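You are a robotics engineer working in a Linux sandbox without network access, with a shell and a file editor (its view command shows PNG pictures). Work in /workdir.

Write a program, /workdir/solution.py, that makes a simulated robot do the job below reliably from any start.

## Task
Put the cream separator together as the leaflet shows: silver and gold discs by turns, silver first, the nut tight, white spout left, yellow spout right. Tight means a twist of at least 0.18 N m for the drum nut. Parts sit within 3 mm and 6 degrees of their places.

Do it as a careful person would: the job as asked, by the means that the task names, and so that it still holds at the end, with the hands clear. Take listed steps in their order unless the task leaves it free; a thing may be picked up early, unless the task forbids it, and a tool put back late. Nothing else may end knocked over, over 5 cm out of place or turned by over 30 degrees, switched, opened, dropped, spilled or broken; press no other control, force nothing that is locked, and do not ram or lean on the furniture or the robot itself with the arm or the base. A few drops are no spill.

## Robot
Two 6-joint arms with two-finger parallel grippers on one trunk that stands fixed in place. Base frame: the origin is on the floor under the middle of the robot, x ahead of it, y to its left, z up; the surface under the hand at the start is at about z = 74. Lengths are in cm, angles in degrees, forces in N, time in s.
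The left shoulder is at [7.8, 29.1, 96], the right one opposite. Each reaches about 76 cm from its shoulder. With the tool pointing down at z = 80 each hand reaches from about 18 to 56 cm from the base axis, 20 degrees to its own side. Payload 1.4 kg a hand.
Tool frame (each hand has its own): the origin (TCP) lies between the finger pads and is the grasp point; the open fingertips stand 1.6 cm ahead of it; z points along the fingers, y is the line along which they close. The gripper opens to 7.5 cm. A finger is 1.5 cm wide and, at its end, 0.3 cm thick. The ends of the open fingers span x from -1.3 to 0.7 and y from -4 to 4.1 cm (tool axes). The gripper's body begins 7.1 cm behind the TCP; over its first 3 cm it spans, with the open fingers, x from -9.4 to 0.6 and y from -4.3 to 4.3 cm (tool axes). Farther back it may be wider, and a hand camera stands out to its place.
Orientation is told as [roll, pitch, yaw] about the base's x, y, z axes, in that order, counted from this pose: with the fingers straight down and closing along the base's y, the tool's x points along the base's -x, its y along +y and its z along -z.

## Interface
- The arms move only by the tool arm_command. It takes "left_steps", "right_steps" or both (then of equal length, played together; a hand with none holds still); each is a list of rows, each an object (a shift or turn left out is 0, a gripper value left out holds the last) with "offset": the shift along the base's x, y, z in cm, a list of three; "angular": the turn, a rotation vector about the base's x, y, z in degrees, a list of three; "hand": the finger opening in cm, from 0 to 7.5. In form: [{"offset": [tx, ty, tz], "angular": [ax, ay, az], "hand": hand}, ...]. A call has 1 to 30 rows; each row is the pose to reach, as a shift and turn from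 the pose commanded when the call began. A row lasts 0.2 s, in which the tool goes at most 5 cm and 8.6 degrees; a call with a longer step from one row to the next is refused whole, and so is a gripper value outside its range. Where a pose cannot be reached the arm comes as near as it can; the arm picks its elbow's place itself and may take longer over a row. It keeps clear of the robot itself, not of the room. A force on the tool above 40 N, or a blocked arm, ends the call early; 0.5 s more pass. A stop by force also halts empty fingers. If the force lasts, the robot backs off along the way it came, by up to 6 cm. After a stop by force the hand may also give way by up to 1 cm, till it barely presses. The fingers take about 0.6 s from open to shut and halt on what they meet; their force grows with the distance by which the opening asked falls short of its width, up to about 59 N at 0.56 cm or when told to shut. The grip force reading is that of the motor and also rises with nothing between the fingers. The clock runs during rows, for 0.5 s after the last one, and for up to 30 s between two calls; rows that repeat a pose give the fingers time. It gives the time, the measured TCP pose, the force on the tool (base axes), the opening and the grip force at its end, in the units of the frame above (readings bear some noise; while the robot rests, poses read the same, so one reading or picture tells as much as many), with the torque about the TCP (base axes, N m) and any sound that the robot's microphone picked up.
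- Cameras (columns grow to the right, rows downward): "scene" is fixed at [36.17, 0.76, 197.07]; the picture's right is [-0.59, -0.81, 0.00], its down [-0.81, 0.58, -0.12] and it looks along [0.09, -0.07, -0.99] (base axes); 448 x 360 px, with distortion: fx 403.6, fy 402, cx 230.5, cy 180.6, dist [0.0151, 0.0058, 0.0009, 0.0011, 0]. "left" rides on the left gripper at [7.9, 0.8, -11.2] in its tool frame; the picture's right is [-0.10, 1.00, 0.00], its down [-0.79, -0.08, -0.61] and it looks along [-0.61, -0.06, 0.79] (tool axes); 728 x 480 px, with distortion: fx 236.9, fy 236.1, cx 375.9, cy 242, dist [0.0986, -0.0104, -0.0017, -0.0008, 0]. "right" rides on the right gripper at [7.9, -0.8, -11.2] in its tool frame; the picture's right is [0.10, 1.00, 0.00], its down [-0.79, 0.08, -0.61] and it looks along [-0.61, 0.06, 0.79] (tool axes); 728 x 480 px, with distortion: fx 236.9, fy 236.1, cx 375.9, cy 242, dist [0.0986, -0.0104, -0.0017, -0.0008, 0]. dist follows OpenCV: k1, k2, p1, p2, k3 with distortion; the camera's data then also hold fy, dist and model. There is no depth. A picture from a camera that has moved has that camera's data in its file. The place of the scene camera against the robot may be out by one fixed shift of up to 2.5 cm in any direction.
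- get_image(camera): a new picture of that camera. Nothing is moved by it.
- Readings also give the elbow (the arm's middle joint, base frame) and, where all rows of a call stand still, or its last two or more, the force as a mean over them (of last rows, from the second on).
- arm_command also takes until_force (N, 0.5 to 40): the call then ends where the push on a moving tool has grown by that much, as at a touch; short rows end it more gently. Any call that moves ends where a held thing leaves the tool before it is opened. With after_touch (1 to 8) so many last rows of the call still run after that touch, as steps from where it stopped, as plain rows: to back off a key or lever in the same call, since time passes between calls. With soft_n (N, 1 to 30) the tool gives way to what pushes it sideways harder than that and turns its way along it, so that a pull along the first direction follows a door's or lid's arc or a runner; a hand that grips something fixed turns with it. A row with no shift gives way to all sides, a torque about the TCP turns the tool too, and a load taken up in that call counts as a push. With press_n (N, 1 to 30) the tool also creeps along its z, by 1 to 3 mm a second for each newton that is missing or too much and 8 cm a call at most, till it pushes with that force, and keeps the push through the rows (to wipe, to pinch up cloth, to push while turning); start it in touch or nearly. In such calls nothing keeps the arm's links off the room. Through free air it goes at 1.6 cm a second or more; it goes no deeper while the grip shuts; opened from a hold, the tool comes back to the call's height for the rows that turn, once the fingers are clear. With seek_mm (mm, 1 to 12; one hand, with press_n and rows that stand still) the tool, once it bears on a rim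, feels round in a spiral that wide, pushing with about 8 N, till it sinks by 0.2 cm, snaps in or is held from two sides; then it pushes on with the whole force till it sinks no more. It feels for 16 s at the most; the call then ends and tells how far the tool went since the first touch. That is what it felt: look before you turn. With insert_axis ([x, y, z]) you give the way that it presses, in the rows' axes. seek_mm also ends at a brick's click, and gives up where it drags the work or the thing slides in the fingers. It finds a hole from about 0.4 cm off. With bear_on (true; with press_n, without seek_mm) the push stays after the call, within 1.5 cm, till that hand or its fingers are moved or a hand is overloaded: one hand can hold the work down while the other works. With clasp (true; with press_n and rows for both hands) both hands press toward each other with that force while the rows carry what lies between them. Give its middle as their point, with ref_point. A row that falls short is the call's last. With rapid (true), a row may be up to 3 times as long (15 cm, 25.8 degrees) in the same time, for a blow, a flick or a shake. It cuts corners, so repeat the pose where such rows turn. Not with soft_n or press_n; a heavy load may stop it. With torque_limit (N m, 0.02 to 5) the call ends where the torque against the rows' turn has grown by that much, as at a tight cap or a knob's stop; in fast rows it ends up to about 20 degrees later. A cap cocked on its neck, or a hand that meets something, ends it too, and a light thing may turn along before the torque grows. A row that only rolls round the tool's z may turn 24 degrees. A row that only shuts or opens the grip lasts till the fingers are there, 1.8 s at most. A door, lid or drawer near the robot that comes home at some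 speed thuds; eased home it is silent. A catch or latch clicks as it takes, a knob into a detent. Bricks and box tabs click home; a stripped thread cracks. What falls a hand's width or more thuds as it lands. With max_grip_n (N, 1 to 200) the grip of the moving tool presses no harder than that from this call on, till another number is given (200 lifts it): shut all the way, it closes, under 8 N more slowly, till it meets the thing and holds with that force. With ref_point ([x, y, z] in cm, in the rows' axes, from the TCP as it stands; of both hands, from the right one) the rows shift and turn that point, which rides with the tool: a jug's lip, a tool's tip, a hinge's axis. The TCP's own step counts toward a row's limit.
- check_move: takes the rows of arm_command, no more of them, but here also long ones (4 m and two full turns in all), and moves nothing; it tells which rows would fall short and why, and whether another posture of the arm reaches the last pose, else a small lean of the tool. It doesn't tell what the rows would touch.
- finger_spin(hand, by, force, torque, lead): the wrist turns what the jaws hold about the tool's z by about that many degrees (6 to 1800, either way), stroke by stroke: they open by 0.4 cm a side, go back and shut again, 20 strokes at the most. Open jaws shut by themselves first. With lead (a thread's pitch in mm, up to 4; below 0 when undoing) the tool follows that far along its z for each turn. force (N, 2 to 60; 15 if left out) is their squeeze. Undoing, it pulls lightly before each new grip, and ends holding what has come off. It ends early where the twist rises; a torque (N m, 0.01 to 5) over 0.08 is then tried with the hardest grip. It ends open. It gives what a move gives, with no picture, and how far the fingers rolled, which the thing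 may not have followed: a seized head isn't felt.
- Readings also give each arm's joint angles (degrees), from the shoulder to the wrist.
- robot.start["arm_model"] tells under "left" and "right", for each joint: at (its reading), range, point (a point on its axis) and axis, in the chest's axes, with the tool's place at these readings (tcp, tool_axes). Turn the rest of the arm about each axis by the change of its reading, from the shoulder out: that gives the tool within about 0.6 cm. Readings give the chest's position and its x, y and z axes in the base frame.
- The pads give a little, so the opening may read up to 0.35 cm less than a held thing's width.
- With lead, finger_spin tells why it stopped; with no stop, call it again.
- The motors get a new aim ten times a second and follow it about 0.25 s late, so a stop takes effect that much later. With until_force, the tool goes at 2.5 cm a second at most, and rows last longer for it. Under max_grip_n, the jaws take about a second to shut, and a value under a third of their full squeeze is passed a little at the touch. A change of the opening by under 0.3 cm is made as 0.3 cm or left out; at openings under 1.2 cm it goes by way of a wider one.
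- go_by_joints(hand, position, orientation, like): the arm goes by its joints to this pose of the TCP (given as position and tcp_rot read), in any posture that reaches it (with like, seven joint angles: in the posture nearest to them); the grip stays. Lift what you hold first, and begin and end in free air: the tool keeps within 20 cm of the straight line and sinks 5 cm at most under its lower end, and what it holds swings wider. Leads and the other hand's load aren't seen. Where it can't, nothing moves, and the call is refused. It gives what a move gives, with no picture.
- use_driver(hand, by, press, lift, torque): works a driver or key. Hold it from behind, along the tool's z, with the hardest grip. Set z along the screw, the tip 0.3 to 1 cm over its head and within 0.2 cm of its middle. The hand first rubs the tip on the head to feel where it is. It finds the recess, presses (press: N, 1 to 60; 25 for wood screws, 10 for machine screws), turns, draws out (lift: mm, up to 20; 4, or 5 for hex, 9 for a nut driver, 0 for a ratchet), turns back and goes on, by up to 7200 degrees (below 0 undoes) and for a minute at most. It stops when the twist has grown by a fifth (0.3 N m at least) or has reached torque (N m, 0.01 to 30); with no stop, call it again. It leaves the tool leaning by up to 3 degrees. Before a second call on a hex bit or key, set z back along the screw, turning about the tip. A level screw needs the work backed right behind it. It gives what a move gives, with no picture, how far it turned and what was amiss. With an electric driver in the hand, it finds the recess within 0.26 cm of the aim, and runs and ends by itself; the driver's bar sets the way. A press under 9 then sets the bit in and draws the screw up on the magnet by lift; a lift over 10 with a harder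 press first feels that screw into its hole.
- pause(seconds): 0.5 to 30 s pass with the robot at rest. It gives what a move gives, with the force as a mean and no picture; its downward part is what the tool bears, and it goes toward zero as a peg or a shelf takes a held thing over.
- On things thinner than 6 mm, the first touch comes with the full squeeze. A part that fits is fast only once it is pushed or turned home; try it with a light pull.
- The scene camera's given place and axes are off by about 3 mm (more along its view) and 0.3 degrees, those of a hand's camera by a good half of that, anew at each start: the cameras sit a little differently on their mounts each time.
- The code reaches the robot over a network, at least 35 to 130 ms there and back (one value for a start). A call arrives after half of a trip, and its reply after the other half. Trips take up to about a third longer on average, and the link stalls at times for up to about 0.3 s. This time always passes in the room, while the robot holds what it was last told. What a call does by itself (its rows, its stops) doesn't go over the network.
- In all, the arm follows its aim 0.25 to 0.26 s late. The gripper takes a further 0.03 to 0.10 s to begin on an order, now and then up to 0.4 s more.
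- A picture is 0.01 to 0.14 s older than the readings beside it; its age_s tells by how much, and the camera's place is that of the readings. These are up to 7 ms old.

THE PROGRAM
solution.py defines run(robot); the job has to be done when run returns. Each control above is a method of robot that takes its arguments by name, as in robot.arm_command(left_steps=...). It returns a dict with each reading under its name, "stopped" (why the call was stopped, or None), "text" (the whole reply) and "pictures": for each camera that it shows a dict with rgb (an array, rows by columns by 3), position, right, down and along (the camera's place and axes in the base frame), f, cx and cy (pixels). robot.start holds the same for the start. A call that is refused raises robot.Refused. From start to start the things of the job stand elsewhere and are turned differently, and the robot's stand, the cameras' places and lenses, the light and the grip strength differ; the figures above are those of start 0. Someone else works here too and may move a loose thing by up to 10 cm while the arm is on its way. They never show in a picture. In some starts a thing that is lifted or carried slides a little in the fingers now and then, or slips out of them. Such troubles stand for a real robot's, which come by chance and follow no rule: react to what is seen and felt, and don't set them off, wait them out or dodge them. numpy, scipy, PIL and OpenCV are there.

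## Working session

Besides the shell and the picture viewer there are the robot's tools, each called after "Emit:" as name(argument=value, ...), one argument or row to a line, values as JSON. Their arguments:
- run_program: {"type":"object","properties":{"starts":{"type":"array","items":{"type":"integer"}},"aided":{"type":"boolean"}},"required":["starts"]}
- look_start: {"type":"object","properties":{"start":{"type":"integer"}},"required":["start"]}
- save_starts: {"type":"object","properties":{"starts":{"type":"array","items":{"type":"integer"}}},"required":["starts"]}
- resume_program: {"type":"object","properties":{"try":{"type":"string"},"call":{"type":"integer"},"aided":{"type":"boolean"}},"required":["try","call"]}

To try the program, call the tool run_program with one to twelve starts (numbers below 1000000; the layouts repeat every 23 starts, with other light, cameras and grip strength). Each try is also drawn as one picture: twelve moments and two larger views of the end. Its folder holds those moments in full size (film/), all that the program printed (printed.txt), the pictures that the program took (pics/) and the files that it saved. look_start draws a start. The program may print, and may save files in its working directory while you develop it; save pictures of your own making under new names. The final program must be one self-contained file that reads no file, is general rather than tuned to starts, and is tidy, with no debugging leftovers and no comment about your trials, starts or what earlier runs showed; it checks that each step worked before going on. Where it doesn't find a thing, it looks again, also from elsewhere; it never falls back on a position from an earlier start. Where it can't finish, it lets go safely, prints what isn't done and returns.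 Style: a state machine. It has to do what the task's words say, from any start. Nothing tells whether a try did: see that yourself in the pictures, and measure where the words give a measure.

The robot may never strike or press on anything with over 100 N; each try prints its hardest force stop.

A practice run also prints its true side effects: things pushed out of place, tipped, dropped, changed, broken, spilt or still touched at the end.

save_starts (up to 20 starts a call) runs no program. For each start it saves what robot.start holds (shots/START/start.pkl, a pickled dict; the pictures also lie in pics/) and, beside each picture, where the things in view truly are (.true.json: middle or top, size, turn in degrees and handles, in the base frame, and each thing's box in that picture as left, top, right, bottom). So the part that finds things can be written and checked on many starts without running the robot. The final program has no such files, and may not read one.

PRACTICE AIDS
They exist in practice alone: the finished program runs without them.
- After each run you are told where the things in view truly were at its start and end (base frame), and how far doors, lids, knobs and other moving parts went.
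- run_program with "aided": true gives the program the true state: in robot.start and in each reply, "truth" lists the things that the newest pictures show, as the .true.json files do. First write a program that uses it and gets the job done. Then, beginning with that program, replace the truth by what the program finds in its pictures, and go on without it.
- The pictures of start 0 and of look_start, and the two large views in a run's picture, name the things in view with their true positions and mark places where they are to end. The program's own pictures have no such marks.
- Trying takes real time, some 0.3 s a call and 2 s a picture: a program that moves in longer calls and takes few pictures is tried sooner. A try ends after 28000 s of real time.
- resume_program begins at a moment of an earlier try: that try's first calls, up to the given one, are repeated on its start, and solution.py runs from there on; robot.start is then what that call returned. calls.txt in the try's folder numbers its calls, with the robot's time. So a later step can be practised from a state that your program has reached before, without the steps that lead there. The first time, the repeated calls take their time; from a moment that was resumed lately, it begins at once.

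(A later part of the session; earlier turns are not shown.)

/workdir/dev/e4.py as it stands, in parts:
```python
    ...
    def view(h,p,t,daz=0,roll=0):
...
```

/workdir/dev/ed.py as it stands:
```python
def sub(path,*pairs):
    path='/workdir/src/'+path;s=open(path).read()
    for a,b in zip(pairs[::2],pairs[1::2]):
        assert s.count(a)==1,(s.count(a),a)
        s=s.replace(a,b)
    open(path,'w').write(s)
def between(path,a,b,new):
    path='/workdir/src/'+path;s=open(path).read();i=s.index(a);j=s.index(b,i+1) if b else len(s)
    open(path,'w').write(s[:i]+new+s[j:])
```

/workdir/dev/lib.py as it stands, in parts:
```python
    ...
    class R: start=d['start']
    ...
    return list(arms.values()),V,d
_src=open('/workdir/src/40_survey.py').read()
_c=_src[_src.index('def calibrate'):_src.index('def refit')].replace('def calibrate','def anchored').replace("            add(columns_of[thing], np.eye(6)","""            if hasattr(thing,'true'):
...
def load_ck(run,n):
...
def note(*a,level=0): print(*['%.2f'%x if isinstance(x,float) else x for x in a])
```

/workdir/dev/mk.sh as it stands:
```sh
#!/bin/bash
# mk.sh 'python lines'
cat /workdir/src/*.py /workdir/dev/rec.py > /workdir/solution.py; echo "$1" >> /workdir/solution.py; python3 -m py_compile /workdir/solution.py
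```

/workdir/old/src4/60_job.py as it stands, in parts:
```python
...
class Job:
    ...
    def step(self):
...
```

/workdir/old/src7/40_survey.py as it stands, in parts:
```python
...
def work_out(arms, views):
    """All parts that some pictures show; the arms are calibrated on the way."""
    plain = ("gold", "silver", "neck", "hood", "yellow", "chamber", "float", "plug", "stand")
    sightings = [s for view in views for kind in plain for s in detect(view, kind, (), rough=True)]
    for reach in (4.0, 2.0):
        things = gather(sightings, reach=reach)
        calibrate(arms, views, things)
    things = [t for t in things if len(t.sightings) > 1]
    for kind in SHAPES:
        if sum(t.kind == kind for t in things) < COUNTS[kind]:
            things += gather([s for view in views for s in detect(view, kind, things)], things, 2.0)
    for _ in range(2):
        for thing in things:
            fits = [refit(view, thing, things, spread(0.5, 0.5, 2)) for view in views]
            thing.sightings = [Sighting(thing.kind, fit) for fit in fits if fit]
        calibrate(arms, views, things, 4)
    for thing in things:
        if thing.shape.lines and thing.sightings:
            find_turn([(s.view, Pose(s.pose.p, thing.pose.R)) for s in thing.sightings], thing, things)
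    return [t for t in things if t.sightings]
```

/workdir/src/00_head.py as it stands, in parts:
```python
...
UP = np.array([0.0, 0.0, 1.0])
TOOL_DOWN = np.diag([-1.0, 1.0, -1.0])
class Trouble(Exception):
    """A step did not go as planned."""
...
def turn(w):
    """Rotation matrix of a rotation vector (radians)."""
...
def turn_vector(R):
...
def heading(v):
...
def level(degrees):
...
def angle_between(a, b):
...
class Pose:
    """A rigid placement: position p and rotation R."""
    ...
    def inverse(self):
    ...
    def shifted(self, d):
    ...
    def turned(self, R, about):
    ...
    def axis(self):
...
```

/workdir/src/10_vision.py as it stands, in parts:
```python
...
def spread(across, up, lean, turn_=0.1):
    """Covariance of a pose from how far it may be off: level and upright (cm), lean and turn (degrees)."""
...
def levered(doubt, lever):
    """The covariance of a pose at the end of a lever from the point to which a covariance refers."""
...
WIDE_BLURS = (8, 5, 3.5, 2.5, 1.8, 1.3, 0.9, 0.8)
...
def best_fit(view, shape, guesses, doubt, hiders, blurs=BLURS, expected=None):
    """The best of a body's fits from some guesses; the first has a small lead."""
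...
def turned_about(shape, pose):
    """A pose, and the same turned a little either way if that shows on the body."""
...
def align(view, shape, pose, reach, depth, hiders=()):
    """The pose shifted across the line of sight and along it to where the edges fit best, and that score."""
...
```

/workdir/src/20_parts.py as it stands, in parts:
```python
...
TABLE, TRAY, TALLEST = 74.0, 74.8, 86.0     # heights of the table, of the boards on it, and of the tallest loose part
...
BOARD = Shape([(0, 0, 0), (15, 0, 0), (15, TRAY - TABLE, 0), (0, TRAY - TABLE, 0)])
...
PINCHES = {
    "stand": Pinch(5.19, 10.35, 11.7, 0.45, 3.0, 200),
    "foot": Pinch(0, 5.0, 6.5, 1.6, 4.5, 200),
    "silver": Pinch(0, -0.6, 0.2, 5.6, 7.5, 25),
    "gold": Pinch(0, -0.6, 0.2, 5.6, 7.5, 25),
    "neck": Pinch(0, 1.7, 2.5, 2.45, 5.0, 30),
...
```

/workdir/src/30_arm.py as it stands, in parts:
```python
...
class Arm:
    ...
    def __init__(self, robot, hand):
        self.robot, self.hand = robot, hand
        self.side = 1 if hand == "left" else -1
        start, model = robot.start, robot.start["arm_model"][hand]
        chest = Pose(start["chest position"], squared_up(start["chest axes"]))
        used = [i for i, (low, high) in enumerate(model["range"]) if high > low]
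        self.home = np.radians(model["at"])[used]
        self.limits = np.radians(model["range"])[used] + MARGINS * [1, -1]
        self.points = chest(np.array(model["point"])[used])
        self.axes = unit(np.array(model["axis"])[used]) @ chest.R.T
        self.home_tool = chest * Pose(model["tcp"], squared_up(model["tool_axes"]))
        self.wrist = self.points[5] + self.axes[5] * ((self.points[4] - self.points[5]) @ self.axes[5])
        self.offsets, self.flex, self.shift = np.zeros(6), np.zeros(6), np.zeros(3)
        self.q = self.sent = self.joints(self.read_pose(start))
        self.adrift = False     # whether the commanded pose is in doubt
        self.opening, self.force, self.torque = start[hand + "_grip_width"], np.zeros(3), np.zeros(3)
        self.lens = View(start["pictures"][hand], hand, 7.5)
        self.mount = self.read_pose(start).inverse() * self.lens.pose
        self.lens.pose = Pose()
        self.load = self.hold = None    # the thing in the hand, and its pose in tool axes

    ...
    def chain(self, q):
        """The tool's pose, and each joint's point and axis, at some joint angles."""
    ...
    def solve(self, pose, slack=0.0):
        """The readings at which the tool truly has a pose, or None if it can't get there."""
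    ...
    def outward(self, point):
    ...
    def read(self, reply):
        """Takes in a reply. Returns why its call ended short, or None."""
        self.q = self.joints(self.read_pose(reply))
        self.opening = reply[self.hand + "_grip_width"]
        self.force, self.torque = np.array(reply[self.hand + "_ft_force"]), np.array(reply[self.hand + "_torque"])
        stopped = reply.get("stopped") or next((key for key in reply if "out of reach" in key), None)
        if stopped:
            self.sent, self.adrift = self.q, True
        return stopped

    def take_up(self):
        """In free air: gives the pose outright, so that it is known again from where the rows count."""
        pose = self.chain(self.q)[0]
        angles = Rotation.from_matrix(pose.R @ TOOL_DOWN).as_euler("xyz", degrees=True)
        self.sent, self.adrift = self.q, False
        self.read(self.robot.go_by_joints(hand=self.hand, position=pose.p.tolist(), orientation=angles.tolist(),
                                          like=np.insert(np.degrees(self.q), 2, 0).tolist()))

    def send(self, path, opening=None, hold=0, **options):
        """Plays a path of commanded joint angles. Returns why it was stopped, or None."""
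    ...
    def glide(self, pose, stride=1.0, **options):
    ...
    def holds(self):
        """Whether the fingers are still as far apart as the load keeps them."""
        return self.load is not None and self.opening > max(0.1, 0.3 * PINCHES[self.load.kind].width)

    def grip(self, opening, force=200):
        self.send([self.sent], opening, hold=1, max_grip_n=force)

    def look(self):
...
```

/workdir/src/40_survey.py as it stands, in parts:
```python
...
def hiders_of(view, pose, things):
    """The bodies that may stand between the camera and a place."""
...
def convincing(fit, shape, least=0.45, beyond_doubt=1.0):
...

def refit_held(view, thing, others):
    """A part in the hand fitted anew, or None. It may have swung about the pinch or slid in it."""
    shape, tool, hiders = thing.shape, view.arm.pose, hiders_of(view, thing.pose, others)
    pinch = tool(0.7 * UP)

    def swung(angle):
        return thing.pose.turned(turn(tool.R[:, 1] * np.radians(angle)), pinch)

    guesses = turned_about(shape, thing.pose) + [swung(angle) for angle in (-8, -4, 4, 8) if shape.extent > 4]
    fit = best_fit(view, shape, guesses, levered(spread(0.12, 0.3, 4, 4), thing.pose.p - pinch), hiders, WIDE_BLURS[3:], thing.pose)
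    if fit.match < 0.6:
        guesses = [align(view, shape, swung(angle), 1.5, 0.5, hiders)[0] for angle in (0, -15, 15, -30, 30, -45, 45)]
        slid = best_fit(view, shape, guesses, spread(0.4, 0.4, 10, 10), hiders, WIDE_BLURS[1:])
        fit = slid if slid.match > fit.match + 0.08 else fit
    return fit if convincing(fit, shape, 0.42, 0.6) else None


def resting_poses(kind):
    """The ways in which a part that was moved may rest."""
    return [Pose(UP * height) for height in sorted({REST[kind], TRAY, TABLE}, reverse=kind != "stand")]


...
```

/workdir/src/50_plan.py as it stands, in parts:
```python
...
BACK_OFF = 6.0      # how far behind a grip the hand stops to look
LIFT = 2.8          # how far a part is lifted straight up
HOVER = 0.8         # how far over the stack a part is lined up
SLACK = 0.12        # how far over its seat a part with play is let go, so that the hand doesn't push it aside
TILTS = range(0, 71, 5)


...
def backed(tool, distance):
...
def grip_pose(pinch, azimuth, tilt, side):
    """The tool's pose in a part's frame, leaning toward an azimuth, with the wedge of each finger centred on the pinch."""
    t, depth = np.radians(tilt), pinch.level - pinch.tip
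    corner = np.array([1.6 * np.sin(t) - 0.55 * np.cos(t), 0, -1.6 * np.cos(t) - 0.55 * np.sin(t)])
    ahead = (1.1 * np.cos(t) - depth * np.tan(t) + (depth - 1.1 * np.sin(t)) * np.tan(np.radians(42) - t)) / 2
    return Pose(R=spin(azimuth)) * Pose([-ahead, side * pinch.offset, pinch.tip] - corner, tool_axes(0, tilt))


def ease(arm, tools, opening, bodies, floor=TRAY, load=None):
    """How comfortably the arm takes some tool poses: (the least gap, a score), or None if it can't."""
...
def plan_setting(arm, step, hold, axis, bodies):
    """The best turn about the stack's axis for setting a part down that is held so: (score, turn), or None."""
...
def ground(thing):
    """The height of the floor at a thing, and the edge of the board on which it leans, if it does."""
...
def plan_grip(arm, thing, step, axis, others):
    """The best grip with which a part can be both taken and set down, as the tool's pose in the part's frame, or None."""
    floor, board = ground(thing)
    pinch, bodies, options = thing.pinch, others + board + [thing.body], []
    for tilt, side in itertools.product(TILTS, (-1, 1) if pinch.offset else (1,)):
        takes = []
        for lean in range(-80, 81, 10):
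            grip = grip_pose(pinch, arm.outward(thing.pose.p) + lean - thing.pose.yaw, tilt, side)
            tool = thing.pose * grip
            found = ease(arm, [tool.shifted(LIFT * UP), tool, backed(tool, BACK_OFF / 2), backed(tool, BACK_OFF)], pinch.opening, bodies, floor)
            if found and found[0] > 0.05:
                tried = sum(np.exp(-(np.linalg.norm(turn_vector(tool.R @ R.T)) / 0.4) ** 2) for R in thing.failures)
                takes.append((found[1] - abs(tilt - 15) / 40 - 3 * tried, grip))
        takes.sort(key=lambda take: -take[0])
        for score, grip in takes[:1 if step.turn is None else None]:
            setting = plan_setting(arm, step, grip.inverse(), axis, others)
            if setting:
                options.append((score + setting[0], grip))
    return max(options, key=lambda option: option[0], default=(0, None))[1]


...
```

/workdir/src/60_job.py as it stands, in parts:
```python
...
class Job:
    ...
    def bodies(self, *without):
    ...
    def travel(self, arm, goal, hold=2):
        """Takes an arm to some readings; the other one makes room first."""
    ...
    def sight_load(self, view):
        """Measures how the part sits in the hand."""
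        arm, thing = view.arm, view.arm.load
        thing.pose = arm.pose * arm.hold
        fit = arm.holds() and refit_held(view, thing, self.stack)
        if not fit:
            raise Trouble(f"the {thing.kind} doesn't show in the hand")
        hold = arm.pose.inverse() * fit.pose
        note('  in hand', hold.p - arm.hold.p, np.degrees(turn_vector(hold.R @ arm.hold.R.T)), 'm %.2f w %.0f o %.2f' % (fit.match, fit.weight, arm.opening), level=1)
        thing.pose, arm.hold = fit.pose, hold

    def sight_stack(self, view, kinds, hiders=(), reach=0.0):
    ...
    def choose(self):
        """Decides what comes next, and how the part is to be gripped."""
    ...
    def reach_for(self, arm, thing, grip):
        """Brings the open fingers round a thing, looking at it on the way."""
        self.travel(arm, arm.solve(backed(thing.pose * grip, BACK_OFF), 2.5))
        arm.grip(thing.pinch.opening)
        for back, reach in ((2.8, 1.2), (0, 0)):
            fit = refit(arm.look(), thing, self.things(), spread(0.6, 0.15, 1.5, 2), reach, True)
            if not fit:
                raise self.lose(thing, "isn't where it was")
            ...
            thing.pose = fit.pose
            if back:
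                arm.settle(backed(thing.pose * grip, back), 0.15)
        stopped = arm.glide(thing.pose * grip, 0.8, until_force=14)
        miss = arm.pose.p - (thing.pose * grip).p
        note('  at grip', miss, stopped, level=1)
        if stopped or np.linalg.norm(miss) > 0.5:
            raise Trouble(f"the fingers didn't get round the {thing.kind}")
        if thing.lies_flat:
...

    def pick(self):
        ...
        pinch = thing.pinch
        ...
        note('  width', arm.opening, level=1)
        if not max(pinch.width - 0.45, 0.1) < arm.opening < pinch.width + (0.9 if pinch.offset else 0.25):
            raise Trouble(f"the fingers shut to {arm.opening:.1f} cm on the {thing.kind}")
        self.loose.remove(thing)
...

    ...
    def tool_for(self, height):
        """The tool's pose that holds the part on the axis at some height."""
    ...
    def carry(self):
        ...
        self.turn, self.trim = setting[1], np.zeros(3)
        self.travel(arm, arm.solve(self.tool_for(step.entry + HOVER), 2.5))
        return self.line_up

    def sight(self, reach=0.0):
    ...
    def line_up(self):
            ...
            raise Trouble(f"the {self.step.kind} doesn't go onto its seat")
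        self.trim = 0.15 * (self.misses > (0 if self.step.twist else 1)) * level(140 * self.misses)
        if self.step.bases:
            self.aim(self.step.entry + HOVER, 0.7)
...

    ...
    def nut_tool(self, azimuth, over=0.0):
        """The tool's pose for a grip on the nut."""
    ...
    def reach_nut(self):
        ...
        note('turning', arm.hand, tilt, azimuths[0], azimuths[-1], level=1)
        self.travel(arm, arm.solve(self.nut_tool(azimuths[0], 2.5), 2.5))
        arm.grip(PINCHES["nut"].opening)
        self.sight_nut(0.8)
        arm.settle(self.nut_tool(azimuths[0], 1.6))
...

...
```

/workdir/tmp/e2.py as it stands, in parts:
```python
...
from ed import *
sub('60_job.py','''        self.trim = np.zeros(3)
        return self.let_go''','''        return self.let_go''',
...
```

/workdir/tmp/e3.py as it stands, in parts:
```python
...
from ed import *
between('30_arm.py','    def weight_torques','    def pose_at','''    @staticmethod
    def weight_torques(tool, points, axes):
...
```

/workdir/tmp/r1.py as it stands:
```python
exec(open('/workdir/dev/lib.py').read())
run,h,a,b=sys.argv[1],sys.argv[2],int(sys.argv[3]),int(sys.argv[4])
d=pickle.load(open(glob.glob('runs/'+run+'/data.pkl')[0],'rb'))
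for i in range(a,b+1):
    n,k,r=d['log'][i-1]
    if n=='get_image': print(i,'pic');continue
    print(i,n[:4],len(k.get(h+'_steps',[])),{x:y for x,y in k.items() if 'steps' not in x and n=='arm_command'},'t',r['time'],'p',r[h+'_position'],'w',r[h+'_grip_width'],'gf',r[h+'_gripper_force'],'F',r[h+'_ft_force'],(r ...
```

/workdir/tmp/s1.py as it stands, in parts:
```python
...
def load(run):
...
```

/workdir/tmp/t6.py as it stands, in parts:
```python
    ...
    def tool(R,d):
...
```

```bash
cd /workdir; export OMP_NUM_THREADS=1 OPENBLAS_NUM_THREADS=1; awk '/pick nut/{f=1} f' runs/042_start26/log.txt | cut -c1-170 | grep -v STATE | head -40; ls runs/042_start26/ck_5[4-9]*; cat runs/042_start26/printed.txt | cut -c1-220
```

```text
566 pick nut left [33.81 35.41 75.02] tilt 25.00 
569   seen nut [-0.07  0.16 -0.02] m 0.82 lean 27.3
572   seen nut [ 0.11 -0.07  0.05] m 0.85 lean 27.3
573   at grip [-0.73 -0.26  0.24] stopped in row 4 (left hand): the force on the tool passed its limit at 58 N (the readings are from after the stop); the commanded pose 
576 pick nut left [33.86 35.5  75.05] tilt 30.00 
581   seen nut [ 0.12 -0.03  0.05] m 0.72 lean 27.4
584   seen nut [0.03 0.   0.06] m 0.74 lean 27.6
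585   at grip [-0.7  -0.02  0.08] stopped in row 4 (left hand): the force on the tool changed by as much as was asked; the commanded pose now lies on the row's line, as f
588 pick nut left [34.01 35.47 75.17] tilt 35.00 
593   seen nut [-0.14 -0.05 -0.18] m 0.86 lean 27.6
596   seen nut [0.01 0.11 0.1 ] m 0.86 lean 27.6
597   at grip [-0.49 -0.3   0.29] stopped in row 4 (left hand): the force on the tool passed its limit at 40 N (the readings are from after the stop); the commanded pose 
600 pick nut left [33.87 35.52 75.08] tilt 30.00 
605   seen nut [ 0.13 -0.11  0.02] m 0.74 lean 27.7
608   seen nut [-0.05  0.09  0.07] m 0.73 lean 27.7
609   at grip [-0.78 -0.12  0.09] stopped in row 4 (left hand): the force on the tool changed by as much as was asked; the commanded pose now lies on the row's line, as f
612 pick nut left [33.94 35.51 75.17] tilt 25.00 
617   seen nut [-0.13  0.01 -0.18] m 0.83 lean 27.8
620   seen nut [0.09 0.   0.11] m 0.84 lean 27.9
621   at grip [-0.63 -0.27  0.23] stopped in row 4 (left hand): the force on the tool passed its limit at 68 N (the readings are from after the stop); the commanded pose 
624 pick nut left [33.9  35.52 75.1 ] tilt 45.00 
628   seen nut [ 0.13  0.08 -0.1 ] m 0.72 lean 27.9
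630   seen nut [-0.08  0.04  0.09] m 0.75 lean 28.0
631   at grip [-0.9  -0.47  0.28] stopped in row 4 (left hand): the force on the tool changed by as much as was asked; the commanded pose now lies on the row's line, as f
634 pick nut left [33.94 35.64 75.1 ] tilt 25.00 
638   seen nut [-0.13 -0.13 -0.15] m 0.82 lean 27.5
640   seen nut [-0.04  0.08  0.11] m 0.86 lean 27.5
641   at grip [-0.65 -0.21  0.26] stopped in row 4 (left hand): the force on the tool passed its limit at 60 N (the readings are from after the stop); the commanded pose 
runs/042_start26/ck_546.pkl
runs/042_start26/ck_547.pkl
runs/042_start26/ck_550.pkl
runs/042_start26/ck_551.pkl
runs/042_start26/ck_554.pkl
runs/042_start26/ck_566.pkl
runs/042_start26/ck_573.pkl
runs/042_start26/ck_576.pkl
runs/042_start26/ck_585.pkl
runs/042_start26/ck_588.pkl
runs/042_start26/ck_597.pkl
stand at [36.16 -9.83 74.19] -2.46 goal [37. -9.] strokes 4
carry: the left arm was stopped on its way: stopped in row 4 (left hand): the held thing left the tool; the commanded pose is now the measured one
refound foot [39.95 15.8  74.77] [0. 0. 1.] from [41.61 13.94 83.53]
carry: the left arm was stopped on its way: stopped in row 7 (left hand): the held thing left the tool; the commanded pose is now the measured one
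try_again: the hood doesn't show in the hand
refound hood [50.64  2.18 73.93] [0. 0. 1.] from [49.53  2.63 89.51]
choose: the nut can't be gripped where it was seen
refound nut [33.85 35.4  74.84] [-0.44  0.02  0.9 ] from [33.91 35.33 74.73]
pick: the fingers didn't get round the nut
pick: the fingers didn't get round the nut
pick: the fingers didn't get round the nut
pick: the fingers didn't get round the nut
pick: the fingers didn't get round the nut
pick: the fingers didn't get round the nut
pick: the fingers didn't get round the nut
Not done: nut, white, yellow, chamber, float, bowl, plug, tightening the nut
calls 646 pics 153 cpu 147
```

```bash
cd /workdir; export OMP_NUM_THREADS=1 OPENBLAS_NUM_THREADS=1; cat > tmp/e1.py <<'E'
exec(open('/workdir/dev/ed.py').read())
between('50_plan.py','def ground(thing):','def plan_grip','''def ground(thing):
    """The height of the floor, going by a thing's lowest point, and the edge of the board on which it leans, if it does."""
    pose, slope = thing.pose, np.hypot(*thing.pose.axis[:2])
    radius, height, _ = min(thing.shape.profile, key=lambda corner: corner[1] * pose.axis[2] - corner[0] * slope)
    floor = pose.p[2] + height * pose.axis[2] - radius * slope
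    if slope < 0.07 or floor > TRAY + 0.7:
        return (TRAY if floor > TRAY + 0.7 else pose.p[2]), []
    uphill = ((TRAY - TABLE) / slope - radius) * pose.axis[2] - 0.3 + BOARD.radius
    return floor, [(BOARD, Pose([*(pose.p - uphill * level(heading(pose.axis)))[:2], floor]))]


''')
E
python3 tmp/e1.py; cat > tmp/g1.py <<'E'
exec(open('/workdir/dev/lib.py').read())
j=load_ck('042_start26',576);t=[t for t in j.loose if t.kind=='nut'][0];arm=j.left
print(t.pose.p,t.pose.axis,ground(t)[0],ground(t)[1][0][1].p)
floor,board=ground(t);bodies=j.bodies(t)+board+[t.body]
for pinch in (t.pinch,t.pinch._replace(opening=4.0,tip=0.6)):
  print(pinch)
  for tilt in range(-25,60,5):
    row=[]
    for lean in range(-80,81,10):
        grip=grip_pose(pinch,arm.outward(t.pose.p)+lean-t.pose.yaw,tilt,1);tool=t.pose*grip
        f=ease(arm,[tool.shifted(LIFT*UP),tool,backed(tool,3),backed(tool,6)],pinch.opening,bodies,floor)
        g=ease(arm,[tool.shifted(LIFT*UP),tool,backed(tool,3)],pinch.opening,bodies,floor)
        row.append('%5.2f'%f[0] if f else '(%3.1f)'%g[0] if g else '  .  ')
    print('%3d'%tilt,*row)
E
python3 tmp/g1.py
```

```text
[33.86 35.5  75.05] [-0.46 -0.    0.89] 74.37456325852601 [48.79 35.65 74.37]
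Pinch(offset=0, tip=0.35, level=1.0, width=2.95, opening=4.8, force=40)
-25 -0.63 -0.63 -0.59 -0.51 -0.40 -0.27 -0.11  0.08 -0.09 -0.25 -0.38 -0.50 -0.58 -0.63 -0.64 -0.61 -0.54
-20 -0.51 -0.48 -0.41 -0.33 -0.24 -0.11  0.05  0.24  0.07 -0.09 -0.23 -0.33 -0.41 -0.48 -0.51 -0.51 -0.47
-15 -0.40 -0.35 -0.31 -0.24 -0.14 -0.00  0.16  0.36  0.19  0.02 -0.12 -0.23 -0.31 -0.35 -0.40 -0.42 -0.40
-10 -0.31 -0.30 -0.26 -0.18 -0.06  0.08  0.16  0.39  0.17  0.10 -0.05 -0.17 -0.25 -0.30 -0.30 -0.33 -0.33
 -5 -0.28 -0.26 -0.21 -0.12 -0.00  0.09 -0.25 -0.36 -0.25  0.07  0.01 -0.11 -0.20 -0.26 -0.28 -0.26 -0.26
  0 -0.26 -0.24 -0.18 -0.08 -0.58 -1.24 -1.65 -1.78 -1.65 -1.25 -0.60 -0.07 -0.17 -0.23 -0.26 -0.25 -0.20
  5 -0.24 -0.21 -0.15 -0.55 -1.47 -2.14 -2.55 -2.69 -2.55 -2.14 -1.47 -0.55 -0.14 -0.21 -0.24 -0.24 -0.20
 10 -0.23 -0.20 -0.23 -1.31 -2.03 -2.78 -2.80 -2.80 -2.80 -2.78 -2.03 -1.39 -0.30 -0.19 -0.23 -0.23 -0.20
 15 -0.22 -0.18 -1.47 -2.76 -2.80 (-2.8)   .     .     .     .     .     .   (-0.1) -0.17 -0.22 -0.23 -0.20
 20 -0.22 -0.17 -1.97 -2.80   .     .     .     .     .     .     .     .     .     .     .   -0.23 -0.21
 25 (-0.2) -0.16 -2.08   .     .     .     .     .     .     .     .     .     .     .     .   -0.22 -0.21
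 30   .   -0.15 -2.07   .     .     .     .     .     .     .     .     .     .     .     .   -0.22 -0.22
 35   .   (-0.1) -1.95   .     .     .     .     .     .     .     .     .     .     .     .   -0.23 -0.22
 40   .     .   (-1.5) -2.80   .     .     .     .     .     .     .     .     .     .     .   -0.23 (-0.2)
 45   .     .   (-2.8) (-3.6)   .     .     .     .     .     .     .     .     .     .     .   -0.23 (-0.2)
 50   .     .     .   (-4.9)   .     .     .     .     .     .     .     .     .     .   -1.99 (-0.8)   .  
 55   .     .     .     .     .     .     .     .     .     .     .     .     .     .   (-3.2)   .     .  
Pinch(offset=0, tip=0.6, level=1.0, width=2.95, opening=4.0, force=40)
-25 -0.18 -0.17 -0.12 -0.05  0.06  0.17  0.30  0.46  0.32  0.19  0.07 -0.04 -0.12 -0.17 -0.19 -0.17 -0.13
-20 -0.07 -0.03  0.03  0.10  0.18  0.28  0.28  0.55  0.31  0.26  0.20  0.11  0.04 -0.03 -0.07 -0.08 -0.06
-15  0.03  0.08  0.12  0.18  0.27  0.38  0.30  0.43  0.31  0.40  0.28  0.18  0.12  0.09  0.03  0.00  0.01
-10  0.12  0.12  0.16  0.23  0.33  0.45  0.42  0.41  0.41  0.46  0.34  0.24  0.17  0.13  0.12  0.08  0.07
 -5  0.14  0.15  0.19  0.27  0.37  0.28 -0.04 -0.15 -0.05  0.27  0.38  0.28  0.20  0.16  0.14  0.16  0.14
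  0  0.15  0.17  0.22  0.30 -0.48 -1.12 -1.52 -1.66 -1.53 -1.14 -0.50  0.31  0.23  0.18  0.15  0.16  0.20
  5  0.16  0.19  0.24 -0.57 -1.52 -2.19 -2.59 -2.73 -2.59 -2.18 -1.52 -0.57  0.25  0.19  0.16  0.17  0.20
 10  0.17  0.20 -0.06 -1.09 -2.10 -2.80 -2.80 -2.80 -2.80 -2.80 -2.10 -1.15 -0.14  0.20  0.17  0.17  0.20
 15  0.18  0.21 -1.39 -2.52 -2.80 -2.80   .     .     .     .     .     .   (-0.1)  0.21  0.18  0.18  0.20
 20  0.18 -0.15 -2.08 -2.80   .     .     .     .     .     .     .     .     .     .     .    0.18  0.20
 25 (0.2) -0.18 -2.21   .     .     .     .     .     .     .     .     .     .     .     .    0.18  0.20
 30   .   -0.04 -2.21   .     .     .     .     .     .     .     .     .     .     .     .    0.17  0.19
 35   .   (0.2) -2.10   .     .     .     .     .     .     .     .     .     .     .     .    0.17  0.18
 40   .     .   (-1.3) -2.80   .     .     .     .     .     .     .     .     .     .     .    0.17 (0.2)
 45   .     .     .   (-3.5)   .     .     .     .     .     .     .     .     .     .     .   (0.2) (0.2)
 50   .     .     .   (-4.8)   .     .     .     .     .     .     .     .     .     .   -1.80 (-0.6)   .  
 55   .     .     .     .     .     .     .     .     .     .     .     .     .     .   (-3.0)   .     .  
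```

```bash
cd /workdir; export OMP_NUM_THREADS=1 OPENBLAS_NUM_THREADS=1; cat > tmp/e1.py <<'E'
exec(open('/workdir/dev/ed.py').read())
sub('50_plan.py',
'''TILTS = range(0, 71, 5)
''','',
'''    t, depth = np.radians(tilt), pinch.level - pinch.tip
''','''    t = np.radians(tilt)
    tip = pinch.tip + max(-1.1 * np.sin(t), 0)
    depth = pinch.level - tip
''',
'side * pinch.offset, pinch.tip] - corner','side * pinch.offset, tip] - corner',
'''    for tilt, side in itertools.product(TILTS, (-1, 1) if pinch.offset else (1,)):
''','''    tilts = range(-5 * int(angle_between(UP, thing.pose.axis) / 5), 71, 5)
    for tilt, side in itertools.product(tilts, (-1, 1) if pinch.offset else (1,)):
''')
between('40_survey.py','def refit_held(','def resting_poses','''def held_pose(view, thing, others):
    """The pose of the part in the hand, or None. It may have swung about the pinch or slid in it; if it is hidden, it stays."""
    shape, tool, hiders = thing.shape, view.arm.pose, hiders_of(view, thing.pose, others)
    pinch = tool(0.7 * UP)

    def swung(angle, axis=tool.R[:, 1]):
        return thing.pose.turned(turn(axis * np.radians(angle)), pinch)

    guesses = turned_about(shape, thing.pose) + [swung(angle) for angle in (-8, -4, 4, 8) if shape.extent > 4]
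    guesses += [swung(angle, thing.pose.axis) for angle in (-6, -3, 3, 6) if PINCHES[thing.kind].offset and not shape.lines]
    fit = best_fit(view, shape, guesses, levered(spread(0.12, 0.3, 4, 4), thing.pose.p - pinch), hiders, WIDE_BLURS[3:], thing.pose)
    if fit.shown < 0.4:
        return thing.pose
    if fit.match < 0.6:
        guesses = [align(view, shape, swung(angle), 1.5, 0.5, hiders)[0] for angle in (0, -15, 15, -30, 30, -45, 45)]
        slid = best_fit(view, shape, guesses, spread(0.4, 0.4, 10, 10), hiders, WIDE_BLURS[1:])
        fit = slid if slid.match > max(fit.match + 0.08, 0.42) else fit
    note('  held m %.2f w %.0f shown %.2f' % (fit.match, fit.weight, fit.shown), level=1)
    return fit.pose if convincing(fit, shape, 0.33, 0.6) else None


''')
sub('30_arm.py',
'''        self.opening, self.force, self.torque = start[hand + "_grip_width"], np.zeros(3), np.zeros(3)
''','''        self.opening, self.squeeze = start[hand + "_grip_width"], 0.0
        self.force, self.torque = np.zeros(3), np.zeros(3)
''',
'''        self.opening = reply[self.hand + "_grip_width"]
''','''        self.opening, self.squeeze = reply[self.hand + "_grip_width"], reply[self.hand + "_gripper_force"]
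''',
'''        """In free air: gives the pose outright, so that it is known again from where the rows count."""
        pose = self.chain(self.q)[0]
        angles = Rotation.from_matrix(pose.R @ TOOL_DOWN).as_euler("xyz", degrees=True)
        self.sent, self.adrift = self.q, False
        self.read(self.robot.go_by_joints(hand=self.hand, position=pose.p.tolist(), orientation=angles.tolist(),
                                          like=np.insert(np.degrees(self.q), 2, 0).tolist()))
''','''        """In free air: commands the pose outright. Rows count from the last command, and their small errors add up."""
        pose = self.chain(self.sent)[0]
        angles = Rotation.from_matrix(pose.R @ TOOL_DOWN).as_euler("xyz", degrees=True)
        with suppress(self.robot.Refused):
            reply = self.robot.go_by_joints(hand=self.hand, position=pose.p.tolist(), orientation=angles.tolist(),
                                            like=np.insert(np.degrees(self.sent), 2, 0).tolist())
            self.adrift = False
            self.read(reply)
''',
'''        """Whether the fingers are still as far apart as the load keeps them."""
        return self.load is not None and self.opening > max(0.1, 0.3 * PINCHES[self.load.kind].width)

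    def grip(self, opening, force=200):
        self.send([self.sent], opening, hold=1, max_grip_n=force)
''','''        """Whether the fingers still press on the load."""
        return self.load is not None and self.squeeze > 4 and self.opening > max(0.1, 0.3 * PINCHES[self.load.kind].width)

    def grip(self, opening, force=200):
        """Opens or shuts the fingers; where a push from the side halts them, they get another go."""
        for _ in range(3):
            if not self.send([self.sent], opening, hold=1, max_grip_n=force):
                return
''')
sub('60_job.py',
'''        fit = arm.holds() and refit_held(view, thing, self.stack)
        if not fit:
            raise Trouble(f"the {thing.kind} doesn't show in the hand")
        hold = arm.pose.inverse() * fit.pose
        note('  in hand', hold.p - arm.hold.p, np.degrees(turn_vector(hold.R @ arm.hold.R.T)), 'm %.2f w %.0f o %.2f' % (fit.match, fit.weight, arm.opening), level=1)
        thing.pose, arm.hold = fit.pose, hold
''','''        pose = arm.holds() and held_pose(view, thing, self.stack)
        if not pose:
            raise Trouble(f"the {thing.kind} doesn't show in the hand")
        note('  in hand', (arm.pose.inverse() * pose).p - arm.hold.p, np.degrees(turn_vector((arm.pose.inverse() * pose).R @ arm.hold.R.T)), 'o %.2f' % arm.opening, level=1)
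        thing.pose, arm.hold = pose, arm.pose.inverse() * pose
''',
'''        self.travel(arm, arm.solve(backed(thing.pose * grip, BACK_OFF), 2.5))
        arm.grip''','''        self.travel(arm, arm.solve(backed(thing.pose * grip, BACK_OFF), 2.5))
        arm.take_up()
        arm.grip''',
'''        stopped = arm.glide(thing.pose * grip, 0.8, until_force=14)
        miss = arm.pose.p - (thing.pose * grip).p
        note('  at grip', miss, stopped, level=1)
        if stopped or np.linalg.norm(miss) > 0.5:
''','''        for _ in range(2):
            stopped = arm.glide(thing.pose * grip, 0.3, until_force=12)
            miss = arm.pose.p - (thing.pose * grip).p
            note('  at grip', miss, stopped, level=1)
            if stopped or abs(miss @ arm.pose.R[:, 1]) < 0.15 and np.linalg.norm(miss) < 0.3:
                break
        if stopped or np.linalg.norm(miss) > 0.5:
''',
'''        if not max(pinch.width - 0.45, 0.1) < arm.opening < pinch.width + (0.9 if pinch.offset else 0.25):
''','''        if arm.squeeze < 4 or not max(pinch.width - 0.45, 0.1) < arm.opening < pinch.width + (0.9 if pinch.offset else 0.25):
''',
'''        self.travel(arm, arm.solve(self.tool_for(step.entry + HOVER), 2.5))
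''','''        self.travel(arm, arm.solve(self.tool_for(step.entry + HOVER), 2.5))
        arm.take_up()
''',
'''        self.trim = 0.15 * (self.misses > (0 if self.step.twist else 1)) * level(140 * self.misses)
''','''        self.trim = 0.08 * max(self.misses, 2) * (self.misses > (0 if self.step.twist else 1)) * level(140 * self.misses)
''',
'''        self.travel(arm, arm.solve(self.nut_tool(azimuths[0], 2.5), 2.5))
''','''        self.travel(arm, arm.solve(self.nut_tool(azimuths[0], 2.5), 2.5))
        arm.take_up()
''')
E
python3 tmp/e1.py; cat > tmp/g2.py <<'E'
exec(open('/workdir/dev/lib.py').read())
j=load_ck('042_start26',576);t=[t for t in j.loose if t.kind=='nut'][0];t.failures=[]
t0=time.time();print(j.choose().__name__,time.time()-t0)
arm,thing,grip=j.plan;print(arm.hand,j.step,angle_between(-UP,grip.axis),(thing.pose*grip).R)
print(plan_setting(arm,j.step,grip.inverse(),j.axis,j.bodies(t)))
E
python3 tmp/g2.py; python3 tmp/r1.py 042_start29 left 430 434; grep -h "width" runs/042_start27/log.txt | head -0;  python3 - <<'E'
import pickle
d=pickle.load(open('/workdir/runs/042_start29/data.pkl','rb'))
for n,k,r in d['log']:
    if n=='go_by_joints': print(r['text'][:400]);print(list(r))
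E
```

```text
pick 2.971614360809326
left Step(kind='nut', seat=0, entry=2.8, bases=(), turn=None, drop=0.0, twist=0, play=False, looks=1) 24.999999999999996 [[-1.   -0.    0.04]
 [-0.    1.    0.  ]
 [-0.04  0.   -1.  ]]
(np.float64(3.5440324939695), np.int64(10))
430 arm_ 6 {} t 701.3 p [25.32, 21.38, 87.1] w 2.83 gf 0.1 F [-0.5, 0.3, 0.0]  []
431 pic
432 go_b 0 {} t 703.0 p [25.32, 21.38, 87.1] w 2.83 gf 0.0 F [-0.2, -0.2, -0.8]  []
433 arm_ 20 {} t 707.8 p [36.04, 11.51, 81.58] w 2.83 gf 0.1 F [-1.3, 1.3, 0.3]  []
434 arm_ 2 {} t 709.0 p [36.14, 11.6, 81.61] w 2.83 gf 0.0 F [-0.8, 0.9, 0.9]  []
time: 703.0
left_position: [25.32, 21.38, 87.1]
left_tcp_rot: [10.4, -22.6, -106.1]
left_ft_force: [-0.2, -0.2, -0.8]
left_torque: [0.02, 0.02, -0.03]
left_grip_width: 2.83
left_gripper_force: 0.0
left_joint angles: [18.4, -19.6, 0.0, 146.1, 41.4, 68.2, -83.3]
left_elbow: [-0.52, 32.2, 120.9]
right_position: [28.02, -44.12, 102.94]
right_tcp_rot: [-0.6, -9.4, -32.4]
right_ft_force: [0.7, 0.6, 0.2]
['stopped', 'text', 'time', 'left_position', 'left_tcp_rot', 'left_ft_force', 'left_torque', 'left_grip_width', 'left_gripper_force', 'left_joint angles', 'left_elbow', 'right_position', 'right_tcp_rot', 'right_ft_force', 'right_torque', 'right_grip_width', 'right_gripper_force', 'right_joint angles', 'right_elbow', 'chest position', 'chest axes', 'stops so far', 'truth']
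time: 999.8
left_position: [32.78, -2.27, 98.23]
left_tcp_rot: [6.4, -18.7, -84.2]
left_ft_force: [0.9, -0.2, -0.1]
left_torque: [0.02, -0.02, 0.0]
left_grip_width: 4.15
left_gripper_force: 0.0
left_joint angles: [51.6, 23.2, 0.0, 76.0, 61.6, 85.5, -30.7]
left_elbow: [13.71, 20.29, 120.27]
right_position: [27.84, -44.09, 103.03]
right_tcp_rot: [-0.5, -9.8, -32.2]
right_ft_force: [-0.7, -0.8, -0.3]
['stopped', 'text', 'time', 'left_position', 'left_tcp_rot', 'left_ft_force', 'left_torque', 'left_grip_width', 'left_gripper_force', 'left_joint angles', 'left_elbow', 'right_position', 'right_tcp_rot', 'right_ft_force', 'right_torque', 'right_grip_width', 'right_gripper_force', 'right_joint angles', 'right_elbow', 'chest position', 'chest axes', 'stops so far', 'truth']
```

```bash
cd /workdir; export OMP_NUM_THREADS=1 OPENBLAS_NUM_THREADS=1; cat tmp/s1.py; /usr/bin/time -v python3 tmp/s1.py 041_start3 2>&1 | egrep -v "^\s+(Page|Swaps|File|Socket|Signals|Average|Vol|Invol|Major|Minor|Exit|System|Percent|Command)" | cut -c1-400; free -m
```

```text
exec(open('/workdir/dev/lib.py').read())
def truths(V):
    G={}
    for v in V:
        for x in tthings(v.truth): G[tuple(x['centre'])]=tbase(x)+(x['tilt'],)
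    return list(G.values())
def load(run):
    d=pickle.load(open(glob.glob('runs/'+run+'/data.pkl')[0],'rb'));n=sum(1 for _ in itertools.takewhile(lambda p:p.get('state','survey')=='survey',d['pics']));del d
    arms,V,d=replay('runs/'+run,n)
    for a in arms: a.find_fingers([v for v in V if v.arm is a])
    return arms,V
def report(run,T,G,t):
    miss=Counter(COUNTS)-Counter(t.kind for t in T);err=[];turn_=[]
    for th in T:
        g=[(np.linalg.norm((g[1].p-th.pose.p)[:2]),g) for g in G if g[0]==th.kind]
        if g:
            e,g=min(g,key=lambda a:a[0]);err.append((round(e,2),th.kind))
            if th.shape.lines and abs(wrap(th.pose.yaw-g[1].yaw,th.shape.period))>5: turn_.append((th.kind,round(wrap(th.pose.yaw-g[1].yaw,th.shape.period))))
    print(run,'%.0fs'%t,'nG',len(G),'miss',dict(miss),'med %.2f'%np.median([e[0] for e in err] or [0]),[(float(e),k) for e,k in sorted(err)[-2:]],'few',[(t.kind,len(t.sightings)) for t in T if len(t.sightings)<3],'lean',[(t.kind,round(angle_between(UP,t.pose.axis))) for t in T if angle_between(UP,t.pose.axis)>3],'true',[(g[0],g[2]) for g in G if g[2]>3],'turn',turn_,flush=True)
if __name__=='__main__':
  for run in sys.argv[1:]:
    arms,V=load(run);t0=time.time();T=work_out(arms,V);report(run,T,truths(V),time.time()-t0)
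    pickle.dump(([(v.pose.p,v.pose.R) for v in V],[(t.kind,t.pose.p,t.pose.R) for t in T]),open('tmp/cal_%s.pkl'%run,'wb'))
bash: line 273: /usr/bin/time: No such file or directory
               total        used        free      shared  buff/cache   available
Mem:            3984         376        3092          13         750        3608
Swap:              0           0           0
```

```bash
cd /workdir; export OMP_NUM_THREADS=1 OPENBLAS_NUM_THREADS=1; echo "import resource;print('peak MB',resource.getrusage(0).ru_maxrss//1024)" > tmp/tail.py; cat tmp/s1.py tmp/tail.py > tmp/s1m.py; (python3 tmp/s1m.py 041_start3 041_start6 & python3 tmp/s1m.py 042_start30 2>&1 | tail -1; python3 tmp/s1m.py 041_start7 041_start15; wait) | cut -c1-300
```

```text
IndexError: list index out of range
041_start3 56s nG 16 miss {} med 0.23 [(0.34, 'foot'), (0.41, 'white')] few [('neck', 0), ('stand', 0), ('gold', 0), ('chamber', 0), ('yellow', 0), ('float', 0), ('silver', 0), ('gold', 0), ('silver', 0), ('gold', 0), ('gold', 0), ('silver', 0), ('silver', 0), ('silver', 0), ('bowl', 0), ('white', 0
041_start7 58s nG 16 miss {} med 0.49 [(0.71, 'silver'), (1.32, 'foot')] few [('stand', 0), ('chamber', 0), ('neck', 0), ('yellow', 0), ('float', 0), ('silver', 0), ('silver', 0), ('gold', 0), ('gold', 0), ('silver', 0), ('silver', 0), ('gold', 0), ('gold', 0), ('silver', 0), ('bowl', 0), ('white', 
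041_start15 49s nG 16 miss {} med 0.37 [(0.62, 'white'), (0.66, 'chamber')] few [('yellow', 0), ('chamber', 0), ('stand', 0), ('neck', 0), ('gold', 0), ('silver', 0), ('float', 0), ('gold', 0), ('silver', 0), ('gold', 0), ('gold', 0), ('silver', 0), ('silver', 0), ('silver', 0), ('bowl', 0), ('white
peak MB 672
041_start6 52s nG 16 miss {} med 0.19 [(0.45, 'chamber'), (0.45, 'white')] few [('stand', 0), ('yellow', 0), ('chamber', 0), ('gold', 0), ('silver', 0), ('silver', 0), ('gold', 0), ('gold', 0), ('float', 0), ('silver', 0), ('silver', 0), ('neck', 0), ('gold', 0), ('silver', 0), ('bowl', 0), ('white'
peak MB 671
```

```bash
cd /workdir; dev/mk.sh ''; rm -f runs/03[0-9]_*/ck_*.pkl; df -h /workdir | tail -1
```

```text
/dev/vda        252G   22G   60G  27% /
```

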